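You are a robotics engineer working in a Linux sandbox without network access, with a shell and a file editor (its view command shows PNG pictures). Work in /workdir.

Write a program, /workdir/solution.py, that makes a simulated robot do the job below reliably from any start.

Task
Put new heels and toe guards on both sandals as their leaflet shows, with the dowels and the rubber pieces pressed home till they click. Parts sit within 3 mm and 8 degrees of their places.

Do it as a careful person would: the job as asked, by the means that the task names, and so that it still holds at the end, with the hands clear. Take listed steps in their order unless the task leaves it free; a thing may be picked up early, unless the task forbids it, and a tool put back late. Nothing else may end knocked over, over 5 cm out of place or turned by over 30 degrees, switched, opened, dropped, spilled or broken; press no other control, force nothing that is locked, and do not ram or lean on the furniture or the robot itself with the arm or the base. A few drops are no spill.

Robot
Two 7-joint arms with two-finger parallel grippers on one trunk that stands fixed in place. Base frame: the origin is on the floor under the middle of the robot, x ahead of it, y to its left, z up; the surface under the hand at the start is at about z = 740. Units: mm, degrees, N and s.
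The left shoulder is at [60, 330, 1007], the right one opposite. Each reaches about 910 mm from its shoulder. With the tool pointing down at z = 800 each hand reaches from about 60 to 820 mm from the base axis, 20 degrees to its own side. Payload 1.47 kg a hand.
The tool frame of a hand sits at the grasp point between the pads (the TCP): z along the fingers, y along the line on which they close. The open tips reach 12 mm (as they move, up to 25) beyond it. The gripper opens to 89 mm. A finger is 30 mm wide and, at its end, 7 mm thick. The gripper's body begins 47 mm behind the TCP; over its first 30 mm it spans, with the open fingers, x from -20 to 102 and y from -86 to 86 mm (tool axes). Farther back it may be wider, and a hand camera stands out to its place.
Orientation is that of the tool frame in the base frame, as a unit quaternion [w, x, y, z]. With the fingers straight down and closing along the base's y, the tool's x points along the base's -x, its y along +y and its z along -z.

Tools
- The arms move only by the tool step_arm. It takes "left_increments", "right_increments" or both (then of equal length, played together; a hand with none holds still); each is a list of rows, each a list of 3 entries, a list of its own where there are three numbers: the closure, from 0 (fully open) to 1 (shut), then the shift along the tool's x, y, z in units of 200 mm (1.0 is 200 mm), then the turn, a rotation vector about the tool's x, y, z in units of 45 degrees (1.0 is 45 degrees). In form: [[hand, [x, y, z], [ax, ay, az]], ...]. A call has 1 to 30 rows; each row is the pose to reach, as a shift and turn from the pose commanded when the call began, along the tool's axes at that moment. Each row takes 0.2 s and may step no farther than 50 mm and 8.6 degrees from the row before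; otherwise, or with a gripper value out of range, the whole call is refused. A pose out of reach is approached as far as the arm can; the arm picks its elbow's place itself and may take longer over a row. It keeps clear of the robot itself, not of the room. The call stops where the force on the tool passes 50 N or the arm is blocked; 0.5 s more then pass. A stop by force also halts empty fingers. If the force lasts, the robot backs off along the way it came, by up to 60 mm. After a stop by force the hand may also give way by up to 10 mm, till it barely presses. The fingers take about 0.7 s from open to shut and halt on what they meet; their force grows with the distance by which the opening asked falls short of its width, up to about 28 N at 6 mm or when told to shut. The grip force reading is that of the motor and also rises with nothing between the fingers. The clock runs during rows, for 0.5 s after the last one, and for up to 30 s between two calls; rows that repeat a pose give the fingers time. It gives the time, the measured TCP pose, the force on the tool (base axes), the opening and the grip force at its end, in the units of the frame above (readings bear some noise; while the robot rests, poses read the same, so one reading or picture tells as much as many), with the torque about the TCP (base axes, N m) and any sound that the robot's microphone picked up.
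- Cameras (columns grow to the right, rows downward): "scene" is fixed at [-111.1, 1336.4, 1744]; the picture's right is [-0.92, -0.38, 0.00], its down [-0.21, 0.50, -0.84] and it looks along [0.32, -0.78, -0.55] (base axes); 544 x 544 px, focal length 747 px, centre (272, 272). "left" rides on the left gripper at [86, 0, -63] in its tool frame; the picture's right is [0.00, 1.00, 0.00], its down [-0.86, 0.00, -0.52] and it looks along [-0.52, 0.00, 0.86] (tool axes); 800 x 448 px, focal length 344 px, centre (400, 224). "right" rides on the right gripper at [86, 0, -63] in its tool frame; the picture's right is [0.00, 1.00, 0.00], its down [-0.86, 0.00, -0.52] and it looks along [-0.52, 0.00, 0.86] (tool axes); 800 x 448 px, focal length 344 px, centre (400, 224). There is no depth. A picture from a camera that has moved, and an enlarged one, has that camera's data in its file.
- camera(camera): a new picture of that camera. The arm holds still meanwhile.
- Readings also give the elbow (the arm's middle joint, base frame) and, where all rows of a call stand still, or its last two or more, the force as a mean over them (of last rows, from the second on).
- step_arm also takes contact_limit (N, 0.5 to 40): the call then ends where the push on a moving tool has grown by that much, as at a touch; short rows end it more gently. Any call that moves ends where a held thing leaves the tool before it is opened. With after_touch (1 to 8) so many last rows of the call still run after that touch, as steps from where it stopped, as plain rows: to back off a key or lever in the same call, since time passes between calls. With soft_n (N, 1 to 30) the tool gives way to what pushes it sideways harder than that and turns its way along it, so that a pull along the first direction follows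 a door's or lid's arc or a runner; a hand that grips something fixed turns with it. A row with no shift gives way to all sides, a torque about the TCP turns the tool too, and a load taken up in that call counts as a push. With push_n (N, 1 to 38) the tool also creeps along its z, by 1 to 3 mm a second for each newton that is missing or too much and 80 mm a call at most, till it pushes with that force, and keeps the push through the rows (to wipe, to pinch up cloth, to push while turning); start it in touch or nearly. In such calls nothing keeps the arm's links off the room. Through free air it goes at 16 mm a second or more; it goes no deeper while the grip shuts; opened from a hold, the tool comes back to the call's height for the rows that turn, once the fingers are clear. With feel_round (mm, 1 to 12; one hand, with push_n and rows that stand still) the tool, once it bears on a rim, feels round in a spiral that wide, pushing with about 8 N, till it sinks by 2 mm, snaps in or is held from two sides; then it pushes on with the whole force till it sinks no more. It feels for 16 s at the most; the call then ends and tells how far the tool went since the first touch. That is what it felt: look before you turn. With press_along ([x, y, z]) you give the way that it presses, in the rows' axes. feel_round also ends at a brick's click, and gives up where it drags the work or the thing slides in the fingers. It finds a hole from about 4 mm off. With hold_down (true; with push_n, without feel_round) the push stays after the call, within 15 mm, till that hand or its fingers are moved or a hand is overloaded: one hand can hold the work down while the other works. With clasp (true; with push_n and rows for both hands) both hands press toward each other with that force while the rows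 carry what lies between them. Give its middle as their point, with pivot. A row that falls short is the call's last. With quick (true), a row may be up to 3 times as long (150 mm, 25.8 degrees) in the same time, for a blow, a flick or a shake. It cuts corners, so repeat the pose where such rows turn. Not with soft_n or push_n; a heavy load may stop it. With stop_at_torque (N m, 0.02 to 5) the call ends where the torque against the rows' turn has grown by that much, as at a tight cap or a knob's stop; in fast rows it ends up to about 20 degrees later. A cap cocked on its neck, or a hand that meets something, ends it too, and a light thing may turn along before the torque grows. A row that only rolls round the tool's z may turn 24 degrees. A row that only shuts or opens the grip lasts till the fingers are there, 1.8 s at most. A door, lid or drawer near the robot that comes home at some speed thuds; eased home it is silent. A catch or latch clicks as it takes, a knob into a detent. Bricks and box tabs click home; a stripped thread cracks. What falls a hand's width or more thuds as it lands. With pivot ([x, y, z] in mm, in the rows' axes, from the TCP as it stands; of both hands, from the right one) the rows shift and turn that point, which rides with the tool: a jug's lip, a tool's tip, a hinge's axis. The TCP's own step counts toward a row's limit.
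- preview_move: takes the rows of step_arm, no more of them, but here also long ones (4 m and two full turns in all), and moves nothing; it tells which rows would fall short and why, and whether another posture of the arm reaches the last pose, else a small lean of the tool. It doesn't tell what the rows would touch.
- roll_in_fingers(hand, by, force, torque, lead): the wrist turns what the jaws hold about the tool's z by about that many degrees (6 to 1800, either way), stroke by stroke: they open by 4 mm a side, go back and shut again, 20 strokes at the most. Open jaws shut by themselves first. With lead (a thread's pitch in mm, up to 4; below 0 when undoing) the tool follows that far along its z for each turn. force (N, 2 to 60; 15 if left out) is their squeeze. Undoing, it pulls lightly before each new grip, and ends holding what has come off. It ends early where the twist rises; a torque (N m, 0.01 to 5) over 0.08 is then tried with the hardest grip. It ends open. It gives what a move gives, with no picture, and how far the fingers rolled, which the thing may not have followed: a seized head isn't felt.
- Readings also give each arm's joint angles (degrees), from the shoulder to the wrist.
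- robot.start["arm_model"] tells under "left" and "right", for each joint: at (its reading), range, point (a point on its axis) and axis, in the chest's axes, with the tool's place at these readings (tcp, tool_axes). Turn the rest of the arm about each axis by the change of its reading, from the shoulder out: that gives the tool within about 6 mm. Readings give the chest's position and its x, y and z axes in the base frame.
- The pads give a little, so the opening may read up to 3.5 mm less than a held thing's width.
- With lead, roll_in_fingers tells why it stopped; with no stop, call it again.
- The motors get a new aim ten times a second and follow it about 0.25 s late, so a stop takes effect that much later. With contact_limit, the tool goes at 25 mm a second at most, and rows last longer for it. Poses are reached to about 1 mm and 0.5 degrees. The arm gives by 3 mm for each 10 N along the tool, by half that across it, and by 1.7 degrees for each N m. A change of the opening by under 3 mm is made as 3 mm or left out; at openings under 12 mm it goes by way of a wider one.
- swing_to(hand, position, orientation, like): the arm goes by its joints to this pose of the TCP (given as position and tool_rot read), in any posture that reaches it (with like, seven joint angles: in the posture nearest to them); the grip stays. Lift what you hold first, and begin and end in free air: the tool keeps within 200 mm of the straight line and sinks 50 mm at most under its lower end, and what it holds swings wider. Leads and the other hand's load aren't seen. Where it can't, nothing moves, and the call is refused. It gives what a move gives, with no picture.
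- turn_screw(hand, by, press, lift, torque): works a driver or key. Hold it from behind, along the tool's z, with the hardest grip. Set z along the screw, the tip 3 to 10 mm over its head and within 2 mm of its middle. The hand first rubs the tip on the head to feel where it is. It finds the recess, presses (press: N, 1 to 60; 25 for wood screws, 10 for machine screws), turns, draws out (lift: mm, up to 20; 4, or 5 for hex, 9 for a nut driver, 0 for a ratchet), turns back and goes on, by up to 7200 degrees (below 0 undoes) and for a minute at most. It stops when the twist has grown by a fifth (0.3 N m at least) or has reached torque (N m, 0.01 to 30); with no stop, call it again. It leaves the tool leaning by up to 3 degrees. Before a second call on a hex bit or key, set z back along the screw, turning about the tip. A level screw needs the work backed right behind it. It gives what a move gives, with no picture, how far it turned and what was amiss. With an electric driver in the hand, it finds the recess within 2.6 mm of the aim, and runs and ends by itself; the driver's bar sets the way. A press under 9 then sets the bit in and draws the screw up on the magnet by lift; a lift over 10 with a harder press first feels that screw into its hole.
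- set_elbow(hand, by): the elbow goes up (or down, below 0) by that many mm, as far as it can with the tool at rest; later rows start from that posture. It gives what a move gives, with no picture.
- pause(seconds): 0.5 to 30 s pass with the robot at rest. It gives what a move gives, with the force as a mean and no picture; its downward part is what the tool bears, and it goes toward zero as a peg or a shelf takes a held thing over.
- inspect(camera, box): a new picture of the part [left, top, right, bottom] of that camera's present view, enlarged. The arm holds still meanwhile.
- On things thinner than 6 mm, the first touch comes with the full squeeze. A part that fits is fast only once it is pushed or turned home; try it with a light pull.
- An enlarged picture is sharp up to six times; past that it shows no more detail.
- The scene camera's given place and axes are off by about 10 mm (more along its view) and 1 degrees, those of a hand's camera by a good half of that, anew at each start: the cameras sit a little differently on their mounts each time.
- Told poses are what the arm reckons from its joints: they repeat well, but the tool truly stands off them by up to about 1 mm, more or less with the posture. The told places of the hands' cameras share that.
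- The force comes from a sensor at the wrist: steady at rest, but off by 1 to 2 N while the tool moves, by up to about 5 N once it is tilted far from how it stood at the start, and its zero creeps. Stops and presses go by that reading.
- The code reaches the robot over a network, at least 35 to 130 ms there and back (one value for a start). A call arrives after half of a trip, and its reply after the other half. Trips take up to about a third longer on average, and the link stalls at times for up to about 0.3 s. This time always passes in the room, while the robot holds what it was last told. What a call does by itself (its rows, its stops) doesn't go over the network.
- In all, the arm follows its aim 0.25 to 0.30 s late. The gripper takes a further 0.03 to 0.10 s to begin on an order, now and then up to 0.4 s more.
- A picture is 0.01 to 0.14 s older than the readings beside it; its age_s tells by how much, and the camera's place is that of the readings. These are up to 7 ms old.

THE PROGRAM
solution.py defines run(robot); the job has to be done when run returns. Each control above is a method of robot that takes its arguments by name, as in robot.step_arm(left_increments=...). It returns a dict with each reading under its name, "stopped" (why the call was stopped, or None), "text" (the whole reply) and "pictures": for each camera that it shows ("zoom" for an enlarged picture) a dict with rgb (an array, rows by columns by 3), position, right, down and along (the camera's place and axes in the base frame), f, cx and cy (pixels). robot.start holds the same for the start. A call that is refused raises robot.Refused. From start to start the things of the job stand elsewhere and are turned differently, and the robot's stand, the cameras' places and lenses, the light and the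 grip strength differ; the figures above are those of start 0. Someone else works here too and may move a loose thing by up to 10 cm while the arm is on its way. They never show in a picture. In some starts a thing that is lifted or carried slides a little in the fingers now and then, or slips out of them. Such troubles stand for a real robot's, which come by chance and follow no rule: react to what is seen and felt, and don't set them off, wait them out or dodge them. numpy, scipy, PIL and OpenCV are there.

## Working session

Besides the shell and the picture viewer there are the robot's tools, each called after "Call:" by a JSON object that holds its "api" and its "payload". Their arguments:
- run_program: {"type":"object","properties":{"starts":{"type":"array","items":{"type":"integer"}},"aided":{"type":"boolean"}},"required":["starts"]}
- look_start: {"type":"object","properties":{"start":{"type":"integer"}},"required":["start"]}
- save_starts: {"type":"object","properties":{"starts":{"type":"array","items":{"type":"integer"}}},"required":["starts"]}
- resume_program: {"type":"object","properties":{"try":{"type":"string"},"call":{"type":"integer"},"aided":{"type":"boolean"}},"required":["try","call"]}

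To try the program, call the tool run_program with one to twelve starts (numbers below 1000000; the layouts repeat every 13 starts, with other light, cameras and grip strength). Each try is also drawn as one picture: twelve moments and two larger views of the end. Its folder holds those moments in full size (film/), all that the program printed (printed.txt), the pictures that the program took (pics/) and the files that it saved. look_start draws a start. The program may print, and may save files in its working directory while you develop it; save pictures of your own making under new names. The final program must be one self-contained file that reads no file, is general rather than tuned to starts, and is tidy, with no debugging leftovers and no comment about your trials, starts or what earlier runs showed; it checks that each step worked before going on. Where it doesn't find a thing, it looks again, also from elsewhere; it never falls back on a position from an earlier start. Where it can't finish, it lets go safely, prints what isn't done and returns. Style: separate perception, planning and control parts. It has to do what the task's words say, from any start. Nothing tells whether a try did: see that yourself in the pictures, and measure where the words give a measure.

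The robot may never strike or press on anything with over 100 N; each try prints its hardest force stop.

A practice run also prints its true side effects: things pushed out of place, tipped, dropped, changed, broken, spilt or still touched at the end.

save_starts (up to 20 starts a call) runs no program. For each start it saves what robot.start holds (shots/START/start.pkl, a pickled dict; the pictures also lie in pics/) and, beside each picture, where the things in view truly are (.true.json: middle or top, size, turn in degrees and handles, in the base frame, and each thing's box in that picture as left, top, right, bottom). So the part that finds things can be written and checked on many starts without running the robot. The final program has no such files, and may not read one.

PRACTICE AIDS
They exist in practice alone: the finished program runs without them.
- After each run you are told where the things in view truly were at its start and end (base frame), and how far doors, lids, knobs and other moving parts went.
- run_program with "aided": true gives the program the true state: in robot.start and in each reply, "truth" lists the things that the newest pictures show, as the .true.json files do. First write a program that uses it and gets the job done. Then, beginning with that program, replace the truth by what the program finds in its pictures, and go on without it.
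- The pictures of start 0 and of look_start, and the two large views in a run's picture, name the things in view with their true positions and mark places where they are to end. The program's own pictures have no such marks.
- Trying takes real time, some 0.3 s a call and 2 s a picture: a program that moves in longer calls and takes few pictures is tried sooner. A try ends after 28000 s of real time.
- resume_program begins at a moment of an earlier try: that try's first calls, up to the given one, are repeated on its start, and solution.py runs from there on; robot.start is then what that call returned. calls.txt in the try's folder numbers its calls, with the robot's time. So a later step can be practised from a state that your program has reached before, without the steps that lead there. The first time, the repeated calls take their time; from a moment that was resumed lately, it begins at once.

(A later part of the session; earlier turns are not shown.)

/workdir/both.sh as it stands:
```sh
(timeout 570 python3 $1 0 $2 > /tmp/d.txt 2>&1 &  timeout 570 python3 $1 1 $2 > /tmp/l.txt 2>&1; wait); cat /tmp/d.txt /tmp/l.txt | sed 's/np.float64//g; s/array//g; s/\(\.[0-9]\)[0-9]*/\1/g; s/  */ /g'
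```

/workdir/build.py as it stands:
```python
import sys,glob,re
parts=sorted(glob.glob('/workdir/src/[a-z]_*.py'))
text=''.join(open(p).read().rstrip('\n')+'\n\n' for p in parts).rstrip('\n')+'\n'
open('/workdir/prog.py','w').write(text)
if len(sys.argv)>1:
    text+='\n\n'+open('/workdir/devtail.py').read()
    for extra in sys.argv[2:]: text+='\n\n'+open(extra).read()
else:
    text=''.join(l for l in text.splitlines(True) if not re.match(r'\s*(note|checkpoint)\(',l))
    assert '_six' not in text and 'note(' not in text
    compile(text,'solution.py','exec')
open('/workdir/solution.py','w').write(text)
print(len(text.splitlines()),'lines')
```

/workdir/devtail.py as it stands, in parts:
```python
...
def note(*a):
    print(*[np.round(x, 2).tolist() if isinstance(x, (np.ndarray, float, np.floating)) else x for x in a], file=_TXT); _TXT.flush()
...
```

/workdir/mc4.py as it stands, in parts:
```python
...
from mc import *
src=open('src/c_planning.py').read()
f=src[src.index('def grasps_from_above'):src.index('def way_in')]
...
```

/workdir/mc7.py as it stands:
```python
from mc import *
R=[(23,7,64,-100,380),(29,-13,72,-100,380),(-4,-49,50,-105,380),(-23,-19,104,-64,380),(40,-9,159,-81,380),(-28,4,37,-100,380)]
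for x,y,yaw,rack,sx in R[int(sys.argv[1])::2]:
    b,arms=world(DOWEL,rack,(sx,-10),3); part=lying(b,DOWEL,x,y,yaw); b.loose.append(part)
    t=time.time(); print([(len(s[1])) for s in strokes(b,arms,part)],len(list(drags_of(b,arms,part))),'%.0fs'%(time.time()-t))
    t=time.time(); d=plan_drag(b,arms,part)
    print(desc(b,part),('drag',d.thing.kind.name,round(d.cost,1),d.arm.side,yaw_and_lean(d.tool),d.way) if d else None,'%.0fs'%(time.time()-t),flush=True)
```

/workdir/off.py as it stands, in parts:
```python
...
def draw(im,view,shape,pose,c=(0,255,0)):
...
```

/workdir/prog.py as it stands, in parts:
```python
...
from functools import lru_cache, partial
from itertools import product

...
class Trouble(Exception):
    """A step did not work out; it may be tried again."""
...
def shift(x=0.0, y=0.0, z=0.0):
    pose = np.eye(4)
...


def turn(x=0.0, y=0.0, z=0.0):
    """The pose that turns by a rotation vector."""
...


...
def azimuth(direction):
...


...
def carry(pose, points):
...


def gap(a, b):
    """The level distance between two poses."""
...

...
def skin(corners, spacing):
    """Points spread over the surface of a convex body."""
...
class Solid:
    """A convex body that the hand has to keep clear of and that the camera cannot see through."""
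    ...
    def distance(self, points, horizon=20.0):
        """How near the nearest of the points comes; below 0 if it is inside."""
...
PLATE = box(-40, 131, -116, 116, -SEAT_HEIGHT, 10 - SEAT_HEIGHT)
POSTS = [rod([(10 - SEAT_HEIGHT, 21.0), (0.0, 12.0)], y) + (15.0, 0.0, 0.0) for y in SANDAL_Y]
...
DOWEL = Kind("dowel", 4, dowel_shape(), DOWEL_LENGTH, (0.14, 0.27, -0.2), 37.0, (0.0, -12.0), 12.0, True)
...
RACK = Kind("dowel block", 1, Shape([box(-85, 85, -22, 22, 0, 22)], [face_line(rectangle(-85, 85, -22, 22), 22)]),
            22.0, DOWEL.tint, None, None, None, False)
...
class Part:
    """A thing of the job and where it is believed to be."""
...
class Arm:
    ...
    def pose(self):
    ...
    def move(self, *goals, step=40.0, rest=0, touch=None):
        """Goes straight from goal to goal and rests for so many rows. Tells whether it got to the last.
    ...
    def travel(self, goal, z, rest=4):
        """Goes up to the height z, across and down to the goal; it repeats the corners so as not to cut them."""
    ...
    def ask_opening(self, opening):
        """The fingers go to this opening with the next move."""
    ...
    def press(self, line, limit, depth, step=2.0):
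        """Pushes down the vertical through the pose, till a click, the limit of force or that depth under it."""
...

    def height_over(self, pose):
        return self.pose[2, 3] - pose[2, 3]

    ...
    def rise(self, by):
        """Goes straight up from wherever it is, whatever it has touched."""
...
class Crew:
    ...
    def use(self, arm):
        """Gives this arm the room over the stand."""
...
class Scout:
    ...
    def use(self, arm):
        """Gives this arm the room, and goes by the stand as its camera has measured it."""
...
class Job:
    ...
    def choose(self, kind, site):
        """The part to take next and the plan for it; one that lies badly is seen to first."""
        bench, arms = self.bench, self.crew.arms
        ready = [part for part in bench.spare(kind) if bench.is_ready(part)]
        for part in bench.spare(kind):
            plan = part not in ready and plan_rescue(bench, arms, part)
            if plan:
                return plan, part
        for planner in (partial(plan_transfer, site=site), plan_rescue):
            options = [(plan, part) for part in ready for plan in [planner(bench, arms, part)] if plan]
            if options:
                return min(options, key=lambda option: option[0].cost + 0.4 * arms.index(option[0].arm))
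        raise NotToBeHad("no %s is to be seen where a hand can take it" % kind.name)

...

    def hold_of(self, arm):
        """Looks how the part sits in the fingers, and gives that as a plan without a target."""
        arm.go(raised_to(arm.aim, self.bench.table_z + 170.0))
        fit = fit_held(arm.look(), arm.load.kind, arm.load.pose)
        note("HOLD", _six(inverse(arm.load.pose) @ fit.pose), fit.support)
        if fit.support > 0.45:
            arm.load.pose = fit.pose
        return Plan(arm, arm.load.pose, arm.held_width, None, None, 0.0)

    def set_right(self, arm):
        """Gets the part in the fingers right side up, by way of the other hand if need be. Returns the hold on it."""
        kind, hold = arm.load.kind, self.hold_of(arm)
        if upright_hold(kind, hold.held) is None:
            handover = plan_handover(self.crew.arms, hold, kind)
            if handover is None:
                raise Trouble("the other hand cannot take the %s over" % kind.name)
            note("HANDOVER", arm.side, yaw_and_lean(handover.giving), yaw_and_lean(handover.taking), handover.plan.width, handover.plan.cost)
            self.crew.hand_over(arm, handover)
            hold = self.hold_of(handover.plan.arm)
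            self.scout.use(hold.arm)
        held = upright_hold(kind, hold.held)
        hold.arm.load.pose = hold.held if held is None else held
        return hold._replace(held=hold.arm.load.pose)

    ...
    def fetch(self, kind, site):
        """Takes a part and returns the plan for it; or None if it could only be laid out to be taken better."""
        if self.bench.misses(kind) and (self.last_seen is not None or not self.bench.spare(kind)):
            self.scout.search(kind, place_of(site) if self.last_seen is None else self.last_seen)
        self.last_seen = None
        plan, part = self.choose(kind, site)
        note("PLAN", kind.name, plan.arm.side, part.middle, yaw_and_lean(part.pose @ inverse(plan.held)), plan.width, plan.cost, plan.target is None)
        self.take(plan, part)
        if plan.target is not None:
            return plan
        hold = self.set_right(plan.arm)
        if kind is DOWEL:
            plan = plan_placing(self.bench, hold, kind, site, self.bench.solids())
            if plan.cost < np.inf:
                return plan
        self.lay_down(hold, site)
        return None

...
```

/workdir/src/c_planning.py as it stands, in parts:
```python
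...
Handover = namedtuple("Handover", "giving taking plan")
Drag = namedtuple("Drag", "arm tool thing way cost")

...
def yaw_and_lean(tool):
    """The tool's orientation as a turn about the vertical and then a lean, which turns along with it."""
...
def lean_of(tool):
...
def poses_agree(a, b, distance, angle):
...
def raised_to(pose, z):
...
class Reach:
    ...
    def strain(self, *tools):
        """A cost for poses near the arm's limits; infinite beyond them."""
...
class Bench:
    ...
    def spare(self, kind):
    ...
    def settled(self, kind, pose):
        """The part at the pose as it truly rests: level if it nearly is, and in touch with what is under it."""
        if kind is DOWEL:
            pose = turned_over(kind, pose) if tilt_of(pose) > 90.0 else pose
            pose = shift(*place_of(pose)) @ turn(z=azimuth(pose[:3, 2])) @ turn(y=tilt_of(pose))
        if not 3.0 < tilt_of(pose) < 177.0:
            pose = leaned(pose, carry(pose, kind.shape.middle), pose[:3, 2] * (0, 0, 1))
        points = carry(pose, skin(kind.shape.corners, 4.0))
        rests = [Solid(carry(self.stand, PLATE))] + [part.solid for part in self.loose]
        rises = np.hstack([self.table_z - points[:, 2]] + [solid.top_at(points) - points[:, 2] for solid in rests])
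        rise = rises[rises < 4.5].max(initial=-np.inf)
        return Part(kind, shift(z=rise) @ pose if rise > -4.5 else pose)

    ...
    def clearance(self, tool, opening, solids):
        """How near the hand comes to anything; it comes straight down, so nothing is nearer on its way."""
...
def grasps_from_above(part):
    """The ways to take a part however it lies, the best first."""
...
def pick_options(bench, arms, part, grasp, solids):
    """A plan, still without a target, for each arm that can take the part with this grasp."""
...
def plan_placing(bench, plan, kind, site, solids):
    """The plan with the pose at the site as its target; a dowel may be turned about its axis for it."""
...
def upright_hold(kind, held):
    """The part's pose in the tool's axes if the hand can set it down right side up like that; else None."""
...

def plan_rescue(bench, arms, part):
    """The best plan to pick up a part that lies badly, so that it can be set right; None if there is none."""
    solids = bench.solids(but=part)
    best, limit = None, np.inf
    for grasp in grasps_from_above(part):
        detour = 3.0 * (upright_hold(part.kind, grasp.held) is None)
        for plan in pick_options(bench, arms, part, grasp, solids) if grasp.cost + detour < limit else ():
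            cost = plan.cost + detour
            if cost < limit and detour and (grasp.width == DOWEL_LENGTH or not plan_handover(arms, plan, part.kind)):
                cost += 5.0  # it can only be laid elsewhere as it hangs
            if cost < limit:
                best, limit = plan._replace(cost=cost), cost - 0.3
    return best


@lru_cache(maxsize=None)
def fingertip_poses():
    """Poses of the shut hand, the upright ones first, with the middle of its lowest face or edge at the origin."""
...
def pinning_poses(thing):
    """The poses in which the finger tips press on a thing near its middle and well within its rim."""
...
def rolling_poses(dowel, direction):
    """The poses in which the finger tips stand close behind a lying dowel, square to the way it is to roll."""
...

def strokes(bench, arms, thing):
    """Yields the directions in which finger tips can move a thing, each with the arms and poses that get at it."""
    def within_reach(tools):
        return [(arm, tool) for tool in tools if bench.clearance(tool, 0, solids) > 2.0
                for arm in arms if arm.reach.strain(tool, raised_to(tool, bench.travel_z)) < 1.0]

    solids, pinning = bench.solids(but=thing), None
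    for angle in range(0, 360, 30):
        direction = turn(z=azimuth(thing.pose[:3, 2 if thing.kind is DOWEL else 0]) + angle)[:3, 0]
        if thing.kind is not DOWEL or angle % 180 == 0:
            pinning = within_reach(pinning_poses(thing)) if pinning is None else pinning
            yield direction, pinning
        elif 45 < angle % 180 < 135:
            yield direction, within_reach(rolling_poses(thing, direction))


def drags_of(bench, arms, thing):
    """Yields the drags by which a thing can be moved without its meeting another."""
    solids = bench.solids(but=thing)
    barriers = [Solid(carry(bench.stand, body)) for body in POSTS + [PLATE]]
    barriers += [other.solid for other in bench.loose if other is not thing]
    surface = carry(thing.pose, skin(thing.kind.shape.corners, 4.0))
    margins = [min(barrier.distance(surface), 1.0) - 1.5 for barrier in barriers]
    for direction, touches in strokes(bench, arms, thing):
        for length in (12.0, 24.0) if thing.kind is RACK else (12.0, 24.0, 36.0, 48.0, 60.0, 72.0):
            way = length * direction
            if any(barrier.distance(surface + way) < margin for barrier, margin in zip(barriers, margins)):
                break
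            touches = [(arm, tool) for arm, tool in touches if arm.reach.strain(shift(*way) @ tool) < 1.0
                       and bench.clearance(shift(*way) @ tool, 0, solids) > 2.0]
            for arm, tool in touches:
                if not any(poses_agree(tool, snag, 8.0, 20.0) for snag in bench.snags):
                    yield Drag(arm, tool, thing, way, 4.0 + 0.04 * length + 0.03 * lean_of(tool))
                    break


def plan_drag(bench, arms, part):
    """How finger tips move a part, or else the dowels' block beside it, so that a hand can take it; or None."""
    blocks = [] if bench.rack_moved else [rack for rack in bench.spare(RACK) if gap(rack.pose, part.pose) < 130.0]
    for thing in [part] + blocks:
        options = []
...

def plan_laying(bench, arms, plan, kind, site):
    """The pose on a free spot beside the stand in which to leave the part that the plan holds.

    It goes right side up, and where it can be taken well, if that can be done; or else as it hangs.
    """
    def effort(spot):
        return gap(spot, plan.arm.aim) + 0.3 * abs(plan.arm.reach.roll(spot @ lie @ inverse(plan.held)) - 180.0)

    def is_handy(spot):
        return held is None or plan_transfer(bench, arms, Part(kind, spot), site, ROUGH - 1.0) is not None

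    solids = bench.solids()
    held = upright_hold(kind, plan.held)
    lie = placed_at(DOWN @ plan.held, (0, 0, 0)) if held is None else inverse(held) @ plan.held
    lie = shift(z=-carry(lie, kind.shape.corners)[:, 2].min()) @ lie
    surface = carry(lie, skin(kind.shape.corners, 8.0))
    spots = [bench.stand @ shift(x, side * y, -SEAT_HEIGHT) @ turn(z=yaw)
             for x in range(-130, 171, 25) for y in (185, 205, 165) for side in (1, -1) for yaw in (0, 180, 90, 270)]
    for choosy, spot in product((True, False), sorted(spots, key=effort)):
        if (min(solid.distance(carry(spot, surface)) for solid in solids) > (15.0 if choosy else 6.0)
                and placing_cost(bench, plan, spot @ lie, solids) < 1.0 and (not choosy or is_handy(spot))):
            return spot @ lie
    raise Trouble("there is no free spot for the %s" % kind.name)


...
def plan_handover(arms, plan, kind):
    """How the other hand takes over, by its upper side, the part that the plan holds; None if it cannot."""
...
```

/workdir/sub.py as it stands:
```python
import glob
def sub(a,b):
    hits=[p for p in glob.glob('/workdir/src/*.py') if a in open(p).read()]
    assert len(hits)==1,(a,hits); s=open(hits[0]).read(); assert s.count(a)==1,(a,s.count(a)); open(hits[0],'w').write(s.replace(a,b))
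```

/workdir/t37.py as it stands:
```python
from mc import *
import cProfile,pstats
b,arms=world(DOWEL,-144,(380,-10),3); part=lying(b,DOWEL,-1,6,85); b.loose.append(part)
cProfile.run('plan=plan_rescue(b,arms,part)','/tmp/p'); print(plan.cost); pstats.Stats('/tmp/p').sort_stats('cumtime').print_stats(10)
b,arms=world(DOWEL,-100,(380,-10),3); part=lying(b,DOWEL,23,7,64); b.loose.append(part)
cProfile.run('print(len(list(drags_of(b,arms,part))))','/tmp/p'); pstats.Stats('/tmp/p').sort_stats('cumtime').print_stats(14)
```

```bash
cd /workdir; python3 - <<'E'
from sub import sub
sub('''        near = points[np.all((points > self.low - horizon) & (points < self.high + horizon), axis=1)]
''','''        near = points
        for axis in (2, 1, 0):
            near = near[(near[:, axis] > self.low[axis] - horizon) & (near[:, axis] < self.high[axis] + horizon)]
''')
sub('''        room = giving_hand.query(carry(taking, swept_hand(grasp.width, opening)), distance_upper_bound=12.0)[0].min()
        if room <= 5.0:
''','''        for spacing in (40, 1):  # a few of the points mostly tell already that there is no room
            points = carry(taking, swept_hand(grasp.width, opening)[::spacing])
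            room = giving_hand.query(points, distance_upper_bound=12.0)[0].min()
            if room <= 5.0:
                break
        if room <= 5.0:
''')
sub('''def swept_hand(width, opening):''','''@lru_cache(maxsize=64)
def swept_hand(width, opening):''')
E
python3 build.py dev; timeout 500 python3 t37.py | grep -v "^$" | cut -c1-130 | head -32
```

```text
2479 lines
10.872397147230338
Fri Dec 25 06:09:44 2026    /tmp/p
         2093969 function calls (2093821 primitive calls) in 6.308 seconds
   Ordered by: cumulative time
   List reduced from 185 to 10 due to restriction <10>
   ncalls  tottime  percall  cumtime  percall filename:lineno(function)
        1    0.000    0.000    6.309    6.309 {built-in method builtins.exec}
        1    0.000    0.000    6.309    6.309 <string>:1(<module>)
        1    0.009    0.009    6.309    6.309 /workdir/prog.py:1288(plan_rescue)
       52    0.037    0.001    4.164    0.080 /workdir/prog.py:1434(plan_handover)
      494    0.006    0.000    1.662    0.003 /workdir/prog.py:1231(pick_options)
14713/14565    0.010    0.000    1.327    0.000 {built-in method builtins.min}
      716    0.002    0.000    1.258    0.002 /workdir/prog.py:1128(clearance)
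    10740    0.004    0.000    0.943    0.000 /workdir/prog.py:1131(<genexpr>)
    10024    0.795    0.000    0.938    0.000 /workdir/prog.py:186(distance)
12
Fri Dec 25 06:10:03 2026    /tmp/p
         2634980 function calls in 18.459 seconds
   Ordered by: cumulative time
   List reduced from 187 to 14 due to restriction <14>
   ncalls  tottime  percall  cumtime  percall filename:lineno(function)
        1    0.000    0.000   18.459   18.459 {built-in method builtins.exec}
        1    0.000    0.000   18.459   18.459 <string>:1(<module>)
       13    0.007    0.001   18.459    1.420 /workdir/prog.py:1354(drags_of)
        9    0.002    0.000   17.282    1.920 /workdir/prog.py:1338(strokes)
    11295    0.028    0.000   15.405    0.001 /workdir/prog.py:1128(clearance)
    14372    0.036    0.000   15.073    0.001 {built-in method builtins.min}
   167715    0.057    0.000   14.764    0.000 /workdir/prog.py:1131(<genexpr>)
   156660   12.204    0.000   14.712    0.000 /workdir/prog.py:186(distance)
        7    0.008    0.001   14.590    2.084 /workdir/prog.py:1340(within_reach)
   391371    2.575    0.000    2.575    0.000 {method 'reduce' of 'numpy.ufunc' objects}
```

```bash
cd /workdir; export OMP_NUM_THREADS=1 OPENBLAS_NUM_THREADS=1; bash both.sh mc7.py
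```

```text
[236, 0, 2, 2, 236, 0, 19, 28] 12 34s
x 23 y 7 yaw 64 rack -100 ('drag', 'dowel', (12.4), 'left', ((105.0), ([-34.8, 9.3, 0. ])), ([-47.9, -3.3, 0. ])) 36s
[53, 0, 0, 0, 53, 2, 45, 0] 2 23s
x 29 y -13 yaw 72 rack -100 None 15s
[403, 12, 50, 38, 403, 0, 0, 0] 3 24s
x -23 y -19 yaw 104 rack -64 ('drag', 'dowel block', (10.4), 'left', ((0.0), ([0., 0., 0.])), ([-20.8, 12. , 0. ])) 263s
[3039, 80, 71, 40, 3039, 40, 167, 133] 24 39s
x -28 y 4 yaw 37 rack -100 ('drag', 'dowel', (10.7), 'left', ((-105.0), ([ 3.1, -11.6, 0. ])), ([-22.1, 9.4, 0. ])) 70s
```

```bash
cd /workdir; python3 - <<'E'
from sub import sub
s=open('src/c_planning.py').read()
a=s.index('def plan_rescue'); b=s.index('@lru_cache(maxsize=None)\ndef fingertip_poses')
s=s[:a]+'''def plan_rescue(bench, arms, part, look_ahead=True):
    """The best plan to pick up a part that lies badly, so that it can be set right; None if there is none."""
    solids = bench.solids(but=part)
    best, limit = None, np.inf
    for grasp in grasps_from_above(part):
        detour = 3.0 * (upright_hold(part.kind, grasp.held) is None)
        for plan in pick_options(bench, arms, part, grasp, solids) if grasp.cost + detour < limit else ():
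            cost = plan.cost + detour
            if cost < limit and detour and look_ahead and not plan_handover(arms, plan, part.kind):
                cost += 5.0  # it can only be laid elsewhere as it hangs
            if cost < limit:
                best, limit = plan._replace(cost=cost), cost - 0.3
    return best


'''+s[b:]
a=s.index('def strokes'); b=s.index('def plan_laying')
s=s[:a]+'''def strokes(bench, arms, thing):
    """Yields the ways for finger tips to move a thing: (direction, downward force, arms and poses that get at it)."""
    def within_reach(tools):
        return [(arm, tool) for tool in tools if bench.clearance(tool, 0, solids) > 2.0
                for arm in arms if arm.reach.strain(tool, raised_to(tool, bench.travel_z)) < 1.0]

    solids = bench.solids(but=thing)
    pinning = within_reach(pinning_poses(thing))
    for angle in range(0, 360, 30):
        direction = turn(z=azimuth(thing.pose[:3, 2 if thing.kind is DOWEL else 0]) + angle)[:3, 0]
        if thing.kind is not DOWEL or angle % 180 == 0:
            yield direction, 6.0, pinning
        elif 45 < angle % 180 < 135:
            yield direction, 0.0, within_reach(rolling_poses(thing, direction))


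def drags_of(bench, arms, thing, longest):
    """Yields the drags by which a thing can be moved without its meeting another."""
    def is_free(arm, tool, way):
        stages = [shift(*share * way) @ tool for share in (1.0, 0.67, 0.33)]
        return (not any(poses_agree(tool, snag, 8.0, 20.0) for snag in bench.snags)
                and arm.reach.strain(stages[0]) < 1.0 and all(bench.clearance(at, 0, solids) > 2.0 for at in stages))

    solids = bench.solids(but=thing)
    barriers = [Solid(carry(bench.stand, body)) for body in POSTS + [PLATE]]
    barriers += [other.solid for other in bench.loose if other is not thing]
    surface = carry(thing.pose, skin(thing.kind.shape.corners, 4.0))
    margins = [min(barrier.distance(surface), 1.0) - 1.5 for barrier in barriers]
    for direction, force, touches in strokes(bench, arms, thing):
        for length in np.arange(12.0, longest + 1.0, 12.0):
            way = length * direction
            if any(barrier.distance(surface + way) < margin for barrier, margin in zip(barriers, margins)):
                break
            touches = list(dropwhile(lambda touch: not is_free(*touch, way), touches))
            for arm, tool in touches[:1]:
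                yield Drag(arm, tool, thing, way, force, 0.04 * length + 0.03 * lean_of(tool))


def plan_drag(bench, arms, part):
    """How finger tips move a part, or else the dowels' block beside it, so that a hand can take it; or None."""
    racks = [] if bench.rack_moved else [rack for rack in bench.spare(RACK) if gap(rack.pose, part.pose) < 130.0]
    for thing, longest in [(part, 72.0)] + [(rack, 24.0) for rack in racks]:
        options = []
        for drag in drags_of(bench, arms, thing, longest):
            if thing is part or np.dot(drag.way, thing.middle - part.middle) > 0:
                after, moved = copy(bench), Part(thing.kind, shift(*drag.way) @ thing.pose)
                after.loose = [moved if other is thing else other for other in bench.loose]
                plan = plan_rescue(after, arms, moved if thing is part else part, look_ahead=False)
                options += [drag._replace(cost=drag.cost + plan.cost)] if plan else []
        if options:
            return min(options, key=lambda drag: drag.cost)
    return None


def plan_recovery(bench, arms, part):
    """The plan to pick up a part that lies badly, or a drag that has to come first; None if there is neither."""
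    plan = plan_rescue(bench, arms, part)
    return plan if plan and plan.cost < 16.0 else plan_drag(bench, arms, part) or plan


'''+s[b:]
open('src/c_planning.py','w').write(s)
sub('"arm tool thing way cost"','"arm tool thing way force cost"')
sub('from itertools import product','from itertools import dropwhile, product')
sub('''    def height_over(self, pose):''','''    def draw(self, line, way, force):
        """Goes the way from the pose, bearing down with that force, till it gets there or meets something."""
        count = int(np.linalg.norm(way) / 13.0) + 1
        self.sounds.clear()
        for stage in range(count):
            if force:
                self.press(shift(*way * stage / count) @ line, force, 5.0, step=1.0)
            if not self.move(shift(*way / count) @ self.aim, step=4.0, touch=9.0):
                break

    def height_over(self, pose):''')
sub('''            plan = part not in ready and plan_rescue(bench, arms, part)''','''            plan = part not in ready and plan_recovery(bench, arms, part)''')
sub('''site=site), plan_rescue):''','''site=site), plan_recovery):''')
sub('''    def hold_of(self, arm):''','''    def drag(self, drag, part):
        """Moves a part, or what stands beside it, with the finger tips; the part has to be looked for again then."""
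        bench, arm = self.bench, drag.arm
        note("DRAG", drag.thing.kind.name, arm.side, part.middle, yaw_and_lean(drag.tool), drag.way, drag.force, drag.cost)
        bench.snags.append(drag.tool)
        bench.loose.remove(part)
        self.last_seen = part.middle
        self.scout.use(arm)
        arm.ask_opening(0.0)
        arm.travel(raised_to(drag.tool, bench.table_z + 160.0), bench.travel_z)
        if not arm.move(drag.tool, step=5.0, touch=3.0) and arm.height_over(drag.tool) > 4.0:
            raise Trouble("something is in the fingers' way to the %s" % drag.thing.kind.name)
        bench.rack_moved |= drag.thing.kind is RACK
        arm.draw(drag.tool, drag.way, drag.force)
        drag.thing.pose = shift(*drag.way) @ drag.thing.pose
        self.last_seen = part.middle
        arm.rise(bench.table_z + 160.0 - arm.pose[2, 3])

    def hold_of(self, arm):''')
sub('''        if upright_hold(kind, hold.held) is None:
            handover = plan_handover(self.crew.arms, hold, kind)
            if handover is None:
                raise Trouble("the other hand cannot take the %s over" % kind.name)
''','''        handover = upright_hold(kind, hold.held) is None and plan_handover(self.crew.arms, hold, kind)
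        if handover:
''')
sub('''"""Gets the part in the fingers right side up, by way of the other hand if need be. Returns the hold on it."""''',
'''"""Gets the part in the fingers right side up if it can, by way of the other hand. Returns the hold on it."""''')
sub('''        plan, part = self.choose(kind, site)
''','''        plan, part = self.choose(kind, site)
        if isinstance(plan, Drag):
            self.drag(plan, part)
            return None
''')
sub('''        if kind is DOWEL:
            plan = plan_placing(''','''        if kind is DOWEL and upright_hold(kind, hold.held) is not None:
            plan = plan_placing(''')
sub('''or None if it could only be laid out to be taken better."""''','''or None if it could only be moved to be taken better."""''')
E
python3 build.py dev; export OMP_NUM_THREADS=1 OPENBLAS_NUM_THREADS=1; sed -i '/strokes(b/d' mc7.py; bash both.sh mc7.py
```

```text
2517 lines
x 23 y 7 yaw 64 rack -100 ('drag', 'dowel', (8.4), 'left', ((105.0), ([-34.8, 9.3, 0. ])), ([-35.9, -2.5, 0. ])) 29s
x -4 y -49 yaw 50 rack -105 None 46s
x 40 y -9 yaw 159 rack -81 ('drag', 'dowel', (14.3), 'left', ((89.9), ([-24., -0., 0.])), ([-56. , 21.5, 0. ])) 19s
x 29 y -13 yaw 72 rack -100 None 14s
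x -23 y -19 yaw 104 rack -64 ('drag', 'dowel block', (6.4), 'left', ((0.0), ([0., 0., 0.])), ([-20.8, 12. , 0. ])) 44s
x -28 y 4 yaw 37 rack -100 ('drag', 'dowel', (6.7), 'left', ((-105.0), ([ 3.1, -11.6, 0. ])), ([-22.1, 9.4, 0. ])) 34s
```

```bash
cd /workdir && ls && wc -l src/*.py && cat build.py && ls ex old
```

```text
__pycache__
both.sh
build.py
cal.pkl
calL.npy
calR.npy
devtail.py
ex
fallen.py
held.py
jt.py
lastpics.py
lint.py
mc.py
mc2.py
mc3.py
mc4.py
mc5.py
mc6.py
mc7.py
nt.sh
off.py
old
pics
prof.py
prog.py
rows.pkl
runs
sheet.py
shots
slides.py
solution.py
src
start0
sub.py
surv.pkl
t.py
t10.py
t11.py
t12.py
t13.py
t14.py
t15.py
t16.py
t17.py
t2.py
t20.py
t21.py
t22.py
t23.py
t24.py
t25.py
t26.py
t27.py
t3.py
t30.py
t31.py
t32.py
t33.py
t34.py
t35.py
t36.py
t37.py
t4.py
t5.py
t6.py
t7.py
t8.py
t9.py
tr.sh
trace.txt
truth.py
vw.py
   394 src/a_geometry.py
   556 src/b_perception.py
   602 src/c_planning.py
   291 src/d_control.py
   204 src/e_scout.py
   383 src/f_job.py
  2430 total
import sys,glob,re
parts=sorted(glob.glob('/workdir/src/[a-z]_*.py'))
text=''.join(open(p).read().rstrip('\n')+'\n\n' for p in parts).rstrip('\n')+'\n'
open('/workdir/prog.py','w').write(text)
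if len(sys.argv)>1:
    text+='\n\n'+open('/workdir/devtail.py').read()
    for extra in sys.argv[2:]: text+='\n\n'+open(extra).read()
else:
    text=''.join(l for l in text.splitlines(True) if not re.match(r'\s*(note|checkpoint)\(',l))
    assert '_six' not in text and 'note(' not in text
    compile(text,'solution.py','exec')
open('/workdir/solution.py','w').write(text)
print(len(text.splitlines()),'lines')
ex:
drag.py
drop.py
e1.py
feel.py
forced.py
forced2.py
hand.py
land.py

old:
dev.py
dev2.py
final_026.py
final_028.py
src_015
src_020
src_022
src_025
src_026
src_027
src_028
t1.py
t10.py
t2.py
t3.py
t4.py
t5.py
t6.py
t7.py
t8.py
t9.py
vis.py
```

```bash
cd /workdir && cat src/f_job.py
```

```text
# =============================================================================
# The job
# =============================================================================

STEPS = [(DOWEL, y) for y in HOLE_PLACES[:, 1]] + [(kind, y) for kind in FLAT_KINDS for y in SANDAL_Y]
NUDGES = ((0, 0), (0, 0), (0, 1.3), (0, -1.3), (1.3, 0), (-1.3, 0))
ATTEMPTS = 12
ASKEW = 3.5  # a part that lies farther off its site is not on its dowels or pins


class Job:
    def __init__(self, robot):
        self.crew = Crew(robot)
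        self.scout = Scout(robot, self.crew)
        self.left_over = list(STEPS)
        self.last_seen = None  # where a part was before it went missing

    @property
    def bench(self):
        return self.scout.bench

    # ----- getting a part into the hand

    def choose(self, kind, site):
        """The part to take next and the plan for it; one that lies badly is seen to first."""
        bench, arms = self.bench, self.crew.arms
        ready = [part for part in bench.spare(kind) if bench.is_ready(part)]
        for part in bench.spare(kind):
            plan = part not in ready and plan_recovery(bench, arms, part)
            if plan:
                return plan, part
        for planner in (partial(plan_transfer, site=site), plan_recovery):
            options = [(plan, part) for part in ready for plan in [planner(bench, arms, part)] if plan]
            if options:
                return min(options, key=lambda option: option[0].cost + 0.4 * arms.index(option[0].arm))
        raise NotToBeHad("no %s is to be seen where a hand can take it" % kind.name)

    def take(self, plan, part):
        """Looks once more at the part and picks it up."""
        bench, arm = self.bench, plan.arm
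        self.scout.use(arm)
        arm.ask_opening(plan.opening)
        arm.travel(look_pose(bench, plan, part), bench.travel_z)
        found = self.scout.sight(arm.look(), part)
        bench.loose.remove(part)
        self.last_seen = part.middle
        if found is None:
            raise Trouble("the %s is no longer where it was" % part.kind.name)
        if not poses_agree(found.pose, part.pose, 15.0, 30.0):
            bench.loose.append(found)
            raise Trouble("the %s lies otherwise than it seemed" % part.kind.name)
        tool = found.pose @ inverse(plan.held)
        bench.snags.append(tool)
        before = shift(*40.0 * way_in(tool)) @ tool
        arm.go(raised_to(before, arm.aim[2, 3]), rest=0)
        if not arm.move(before, tool, step=5.0, touch=4.0) and arm.height_over(tool) > 2.0:
            raise Trouble("something is in the fingers' way to the %s" % part.kind.name)
        arm.grip(plan.width, plan.opening)
        arm.load = Part(part.kind, inverse(arm.pose) @ found.pose)
        self.last_seen = None
        arm.go(shift(z=25.0) @ arm.aim, step=10.0, rest=0)
        bench.snags.pop()

    def drag(self, drag, part):
        """Moves a part, or what stands beside it, with the finger tips; the part has to be looked for again then."""
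        bench, arm = self.bench, drag.arm
        note("DRAG", drag.thing.kind.name, arm.side, part.middle, yaw_and_lean(drag.tool), drag.way, drag.force, drag.cost)
        bench.snags.append(drag.tool)
        bench.loose.remove(part)
        self.last_seen = part.middle
        self.scout.use(arm)
        arm.ask_opening(0.0)
        arm.travel(raised_to(drag.tool, bench.table_z + 160.0), bench.travel_z)
        if not arm.move(drag.tool, step=5.0, touch=3.0) and arm.height_over(drag.tool) > 4.0:
            raise Trouble("something is in the fingers' way to the %s" % drag.thing.kind.name)
        bench.rack_moved |= drag.thing.kind is RACK
        arm.draw(drag.tool, drag.way, drag.force)
        drag.thing.pose = shift(*drag.way) @ drag.thing.pose
        self.last_seen = part.middle
        arm.rise(bench.table_z + 160.0 - arm.pose[2, 3])

    def hold_of(self, arm):
        """Looks how the part sits in the fingers, and gives that as a plan without a target."""
        arm.go(raised_to(arm.aim, self.bench.table_z + 170.0))
        fit = fit_held(arm.look(), arm.load.kind, arm.load.pose)
        note("HOLD", _six(inverse(arm.load.pose) @ fit.pose), fit.support)
        if fit.support > 0.45:
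            arm.load.pose = fit.pose
        return Plan(arm, arm.load.pose, arm.held_width, None, None, 0.0)

    def set_right(self, arm):
        """Gets the part in the fingers right side up if it can, by way of the other hand. Returns the hold on it."""
        kind, hold = arm.load.kind, self.hold_of(arm)
        handover = upright_hold(kind, hold.held) is None and plan_handover(self.crew.arms, hold, kind)
        if handover:
            note("HANDOVER", arm.side, yaw_and_lean(handover.giving), yaw_and_lean(handover.taking), handover.plan.width, handover.plan.cost)
            self.crew.hand_over(arm, handover)
            hold = self.hold_of(handover.plan.arm)
            self.scout.use(hold.arm)
        held = upright_hold(kind, hold.held)
        hold.arm.load.pose = hold.held if held is None else held
        return hold._replace(held=hold.arm.load.pose)

    def lay_down(self, hold, site):
        """Leaves the part in the fingers on a free spot of the table."""
        arm, kind = hold.arm, hold.arm.load.kind
        self.scout.use(arm)
        target = plan_laying(self.bench, self.crew.arms, hold, kind, site)
        note("LAY", _six(target))
        tool = target @ inverse(hold.held)
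        arm.travel(shift(z=50.0) @ tool, tool[2, 3] + CARRYING_HEIGHT, rest=0)
        arm.move(shift(z=-6.0) @ tool, step=5.0, touch=3.0)
        arm.ease(tool)
        arm.let_go()
        part = Part(kind, target)
        if self.bench.is_ready(part):
            self.bench.loose.append(part)
        else:
            self.last_seen = part.middle
        arm.rise(50.0)

    def fetch(self, kind, site):
        """Takes a part and returns the plan for it; or None if it could only be moved to be taken better."""
        if self.bench.misses(kind) and (self.last_seen is not None or not self.bench.spare(kind)):
            self.scout.search(kind, place_of(site) if self.last_seen is None else self.last_seen)
        self.last_seen = None
        plan, part = self.choose(kind, site)
        if isinstance(plan, Drag):
            self.drag(plan, part)
            return None
        note("PLAN", kind.name, plan.arm.side, part.middle, yaw_and_lean(part.pose @ inverse(plan.held)), plan.width, plan.cost, plan.target is None)
        self.take(plan, part)
        if plan.target is not None:
            return plan
        hold = self.set_right(plan.arm)
        if kind is DOWEL and upright_hold(kind, hold.held) is not None:
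            plan = plan_placing(self.bench, hold, kind, site, self.bench.solids())
            if plan.cost < np.inf:
                return plan
        self.lay_down(hold, site)
        return None

    # ----- putting it in its place

    def aim_at(self, view, kind, y):
        """Where a part of this kind has to enter, from the hole, dowels or pins that the view shows."""
        site = self.bench.site(kind, y)
        if kind is DOWEL:
            return fit_hole(view, site)
        if kind is GUARD:
            return fit_pins(view, site)
        hidden = DOWEL_LENGTH - kind.entry
        fits = [fit_standing_dowel(view, self.bench.site(DOWEL, y + side * HOLE_Y), hidden, 4.0) for side in (1, -1)]
        tops = [top_of(fit.pose) for fit in fits]
        note("TOPS", [carry(inverse(site), top).round(2).tolist() for top in tops], [round(f.support, 2) for f in fits])
        pose = shift(*np.mean(tops, 0)[:2], site[2, 3]) @ turn(z=azimuth(tops[0] - tops[1]) - 90.0)
        return Fit(pose, min(fit.support for fit in fits))

    def line_up(self, arm, spin, y):
        """Looks at the part in the fingers and at its place. Returns how it is held and where it has to go."""
        kind = arm.load.kind
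        site = self.bench.site(kind, y)
        tool = site @ spin @ inverse(arm.load.pose)
        back = turn(z=heading(tool))[:3, 0] * (15.0 if kind is DOWEL else 45.0)
        stance = shift(*back) @ shift(z=DOWEL_LENGTH + 20.0 if kind is DOWEL else kind.entry + 25.0) @ tool
        arm.travel(stance, stance[2, 3] + (5.0 if gap(arm.aim, tool) > 20.0 else 0.0))
        view = arm.look()
        grip = fit_held(view, kind, arm.load.pose)
        target = self.aim_at(view.behind([Part(kind, view.tool @ grip.pose).solid]), kind, y)
        note("HELD", _six(inverse(arm.load.pose) @ grip.pose), grip.support, "TARGET", _six(inverse(site) @ target.pose), target.support)
        if not poses_agree(grip.pose, arm.load.pose, 3.0, 4.0):
            arm.load.pose = grip.pose
        return grip.pose, target.pose if target.support > 0.55 else site

    def enter(self, arm, tool):
        """Lowers the part into its hole or onto its dowels or pins. Tells whether it went in."""
        kind = arm.load.kind
        inside = max(kind.entry - 8.0, 0.0)
        arm.go(raised_to(tool, arm.aim[2, 3]), shift(z=kind.entry + 12.0) @ tool, step=15.0, rest=2)
        arm.sounds.clear()
        note("GOAL", _six(tool), "entry z", tool[2, 3] + kind.entry)
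        arm.move(shift(z=inside) @ tool, step=3.0, touch=3.0)
        touched = arm.height_over(tool)
        arm.press(tool, 7.0, 6.0 if kind in RUBBER_KINDS else -inside - 1.0, step=1.5)
        height = arm.height_over(tool)
        note("ENTER", kind.name, touched, height, arm.push)
        if kind is DOWEL:  # it sinks a little under a light push once it is in the hole
            return height < max(touched - 2.2, inside + 1.0)
        return arm.clicked or -1.5 < height < inside + 4.5

    def push_on(self, arm, held, tool):
        """Pushes the part down as far as the fingers' grip allows. Tells whether it is safe to let go."""
        kind = arm.load.kind
        if not kind.clicks:
            arm.move(shift(z=-2.0) @ tool, step=3.0, touch=4.0)
            arm.press(tool, 18.0, -1.5)
        else:
            arm.press(tool, 26.0, 2.5)
        note("END", arm.clicked, arm.height_over(tool), arm.push)
        home = arm.clicked if kind.clicks else abs(arm.height_over(tool)) < 1.6
        arm.ease(tool)
        if home:
            return True
        view = arm.look()
        x, y, z = place_of(view.tool @ fit_held(view, kind, held).pose) - place_of(tool @ held)
        note("UNSURE", x, y, z)
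        return np.hypot(x, y) < 3.5 and z < (7.5 if kind is DOWEL else 4.8)

    def set_on(self, arm, spin, y):
        """Puts the part in the fingers in its place and lets go. Tells whether it clicked."""
        kind = arm.load.kind
        sag = 0.0  # a picture tells distance poorly: by so much the part hangs lower than it seems
        for nudge in NUDGES:
            held, target = self.line_up(arm, spin, y)
            sight = carry(held, kind.shape.middle) - place_of(arm.mount)
            held = shift(*sag * sight / -np.dot(arm.aim[2, :3], sight)) @ held
            tool = target @ shift(*nudge) @ spin @ inverse(held)
            if self.enter(arm, tool):
                if kind in HEEL_KINDS:  # the dowels have play and follow
                    tool = self.bench.site(kind, y) @ spin @ inverse(held)
                if self.push_on(arm, held, tool):
                    arm.let_go()
                    arm.rise(55.0)
                    return arm.clicked
            elif abs(arm.height_over(tool) - kind.entry - 0.5) > 1.3:
                sag = np.clip(sag + arm.height_over(tool) - kind.entry - 0.5, -6.0, 6.0)
            note("BLOCKED", arm.height_over(tool), arm.force - arm.idle_force, sag)
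            arm.ease(tool)
            arm.rise(max(kind.entry - arm.height_over(tool), 0.0) + 15.0)
        raise Trouble("the %s does not go on" % kind.name)

    def inspect(self, views, kind, y):
        """How far, sideways and in height, the views show a part off its site; None if they show none there."""
        site = self.bench.site(kind, y)
        fit = max((fit_on_site(view, kind, site) for view in views), key=lambda fit: fit.support, default=NO_FIT)
        note("INSPECT", kind.name, _six(inverse(site) @ fit.pose), fit.support)
        height = fit.pose[2, 3] - site[2, 3]
        return (gap(fit.pose, site), height) if fit.support > 0.6 and height > -2.0 else None

    def press_home(self, kind, y):
        """Presses on the part with the finger tips, and makes sure that it ends at its height."""
        top = carry(self.bench.site(kind, y), (0, 0, kind.height))
        opening = 0.0 if kind.clicks else 20.0
        arm, tool = plan_press(self.bench, self.crew.arms, top, opening)
        self.scout.use(arm)
        arm.ask_opening(opening)
        arm.travel(shift(z=kind.entry + 15.0) @ tool, top[2] + kind.entry + 45.0)
        arm.sounds.clear()
        note("PRESS", _six(tool))
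        arm.move(shift(z=-3.0) @ tool, step=3.0, touch=3.0)
        arm.press(tool, 38.0 if kind.clicks else 20.0, 3.5, step=3.0)
        height = arm.height_over(tool)
        note("END", arm.clicked, height, arm.push)
        arm.ease(tool)
        arm.rise(kind.entry + 30.0)
        if not (arm.clicked or abs(height) < 2.2):
            raise Trouble("the %s is %.1f mm off its height" % (kind.name, height))

    # ----- the steps

    def clear_hands(self, site):
        """Frees the hands after a step has failed."""
        self.crew.disengage()
        for arm in self.crew.arms:
            try:
                if arm.load is not None:
                    self.lay_down(self.hold_of(arm), site)
            finally:
                if arm.load is not None:
                    self.last_seen = carry(arm.pose @ arm.load.pose, arm.load.kind.shape.middle)
                    arm.leave_load()

    def fell_into_place(self, kind, y):
        """Tells whether the part that has slipped came down on its site; if so it is pressed home."""
        site = self.bench.site(kind, y)
        if gap(shift(*self.last_seen), site) > 35.0:
            return False
        off = self.inspect(self.scout.look_closely(carry(site, (0, 0, kind.height))), kind, y)
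        if off is None or off[0] > ASKEW:
            return False
        self.press_home(kind, y)
        return True

    def attempt(self, kind, y):
        """One go at putting a part in its place. Tells whether it is there now."""
        site = self.bench.site(kind, y)
        plan = self.fetch(kind, site)
        if plan is None:
            return False
        clicked = self.set_on(plan.arm, placed_at(inverse(site) @ plan.target, (0, 0, 0)), y)
        self.last_seen = place_of(site)
        off = self.inspect([plan.arm.look()], kind, y)
        if off and (clicked if kind.clicks else off[1] < 2.5 and off[0] < ASKEW):
            return True
        if off and off[0] > ASKEW:
            raise Trouble("the %s lies askew" % kind.name)
        self.press_home(kind, y)
        return True

    def fit(self, kind, y):
        """Puts a part in its place, whatever happens on the way. Tells whether that was done."""
        site = self.bench.site(kind, y)
        attempts, mishap = ATTEMPTS, None
        while attempts > 0:
            attempts -= 1
            try:
                if mishap:
                    self.clear_hands(site)
                if (isinstance(mishap, Slipped) and self.fell_into_place(kind, y)) or self.attempt(kind, y):
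                    self.bench.fitted.append(Part(kind, site))
                    self.last_seen = None
                    return True
                mishap = None
            except SETBACKS as trouble:
                note("TROUBLE", repr(trouble))
                print("%s: %s" % (name_of(kind, y), trouble))
                mishap = trouble
                if isinstance(trouble, Slipped):
                    self.last_seen = trouble.place
                if isinstance(trouble, NotToBeHad):
                    self.bench.forget(kind)
                    attempts -= ATTEMPTS // 3
                checkpoint(self)
        self.clear_hands(site)
        self.last_seen = None
        return False

    def has_to_wait(self, kind, y):
        """Tells whether something that belongs under the part is not on yet."""
        earlier = self.left_over[:self.left_over.index((kind, y))]
        return kind in HEEL_KINDS and any(other_y * y > 0 for _, other_y in earlier)

    def work(self):
        """Goes through the steps that are left, in the leaflet's order."""
        for kind, y in list(self.left_over):
            checkpoint(self)
            if not self.has_to_wait(kind, y) and self.fit(kind, y):
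                self.left_over.remove((kind, y))

    def review(self):
        """Makes sure, by a last look and in doubt by touch, that the rubber pieces are still home."""
        bench = self.bench
        outlook = plan_view(bench, self.crew.arms, self.scout.on_stand(85, 0, 330))
        views = [self.scout.look_from(*outlook)] if outlook else []
        for kind, y in product(RUBBER_KINDS, SANDAL_Y):
            off = self.inspect(views, kind, y)
            if (kind, y) in self.left_over or (off and off[0] < ASKEW and off[1] < 3.5):
                continue
            try:
                self.press_home(kind, y)
            except Trouble as trouble:
                print("%s: %s" % (name_of(kind, y), trouble))
                self.crew.disengage()
                site = bench.site(kind, y)
                bench.fitted = [part for part in bench.fitted if part.kind is not kind or gap(part.pose, site) > 25.0]
                self.left_over.append((kind, y))

    def withdraw(self):
        """Leaves the hands empty and clear of everything."""
        steps = [] if self.bench is None else [partial(self.clear_hands, self.bench.stand)]
        for step in steps + [partial(self.crew.park, arm) for arm in self.crew.arms]:
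            try:
                step()
            except SETBACKS as trouble:
                print(trouble)


def name_of(kind, y):
    return "%s on the %s sandal" % (kind.name, "left" if y > 0 else "right")


def run(robot):
    job = Job(robot)
    try:
        job.scout.get_bearings()
        job.work()
        job.review()
        job.work()
    except SETBACKS as trouble:
        print(trouble)
    job.withdraw()
    print("Not done: " + ", ".join(name_of(*step) for step in job.left_over) if job.left_over else "All parts are on.")
```

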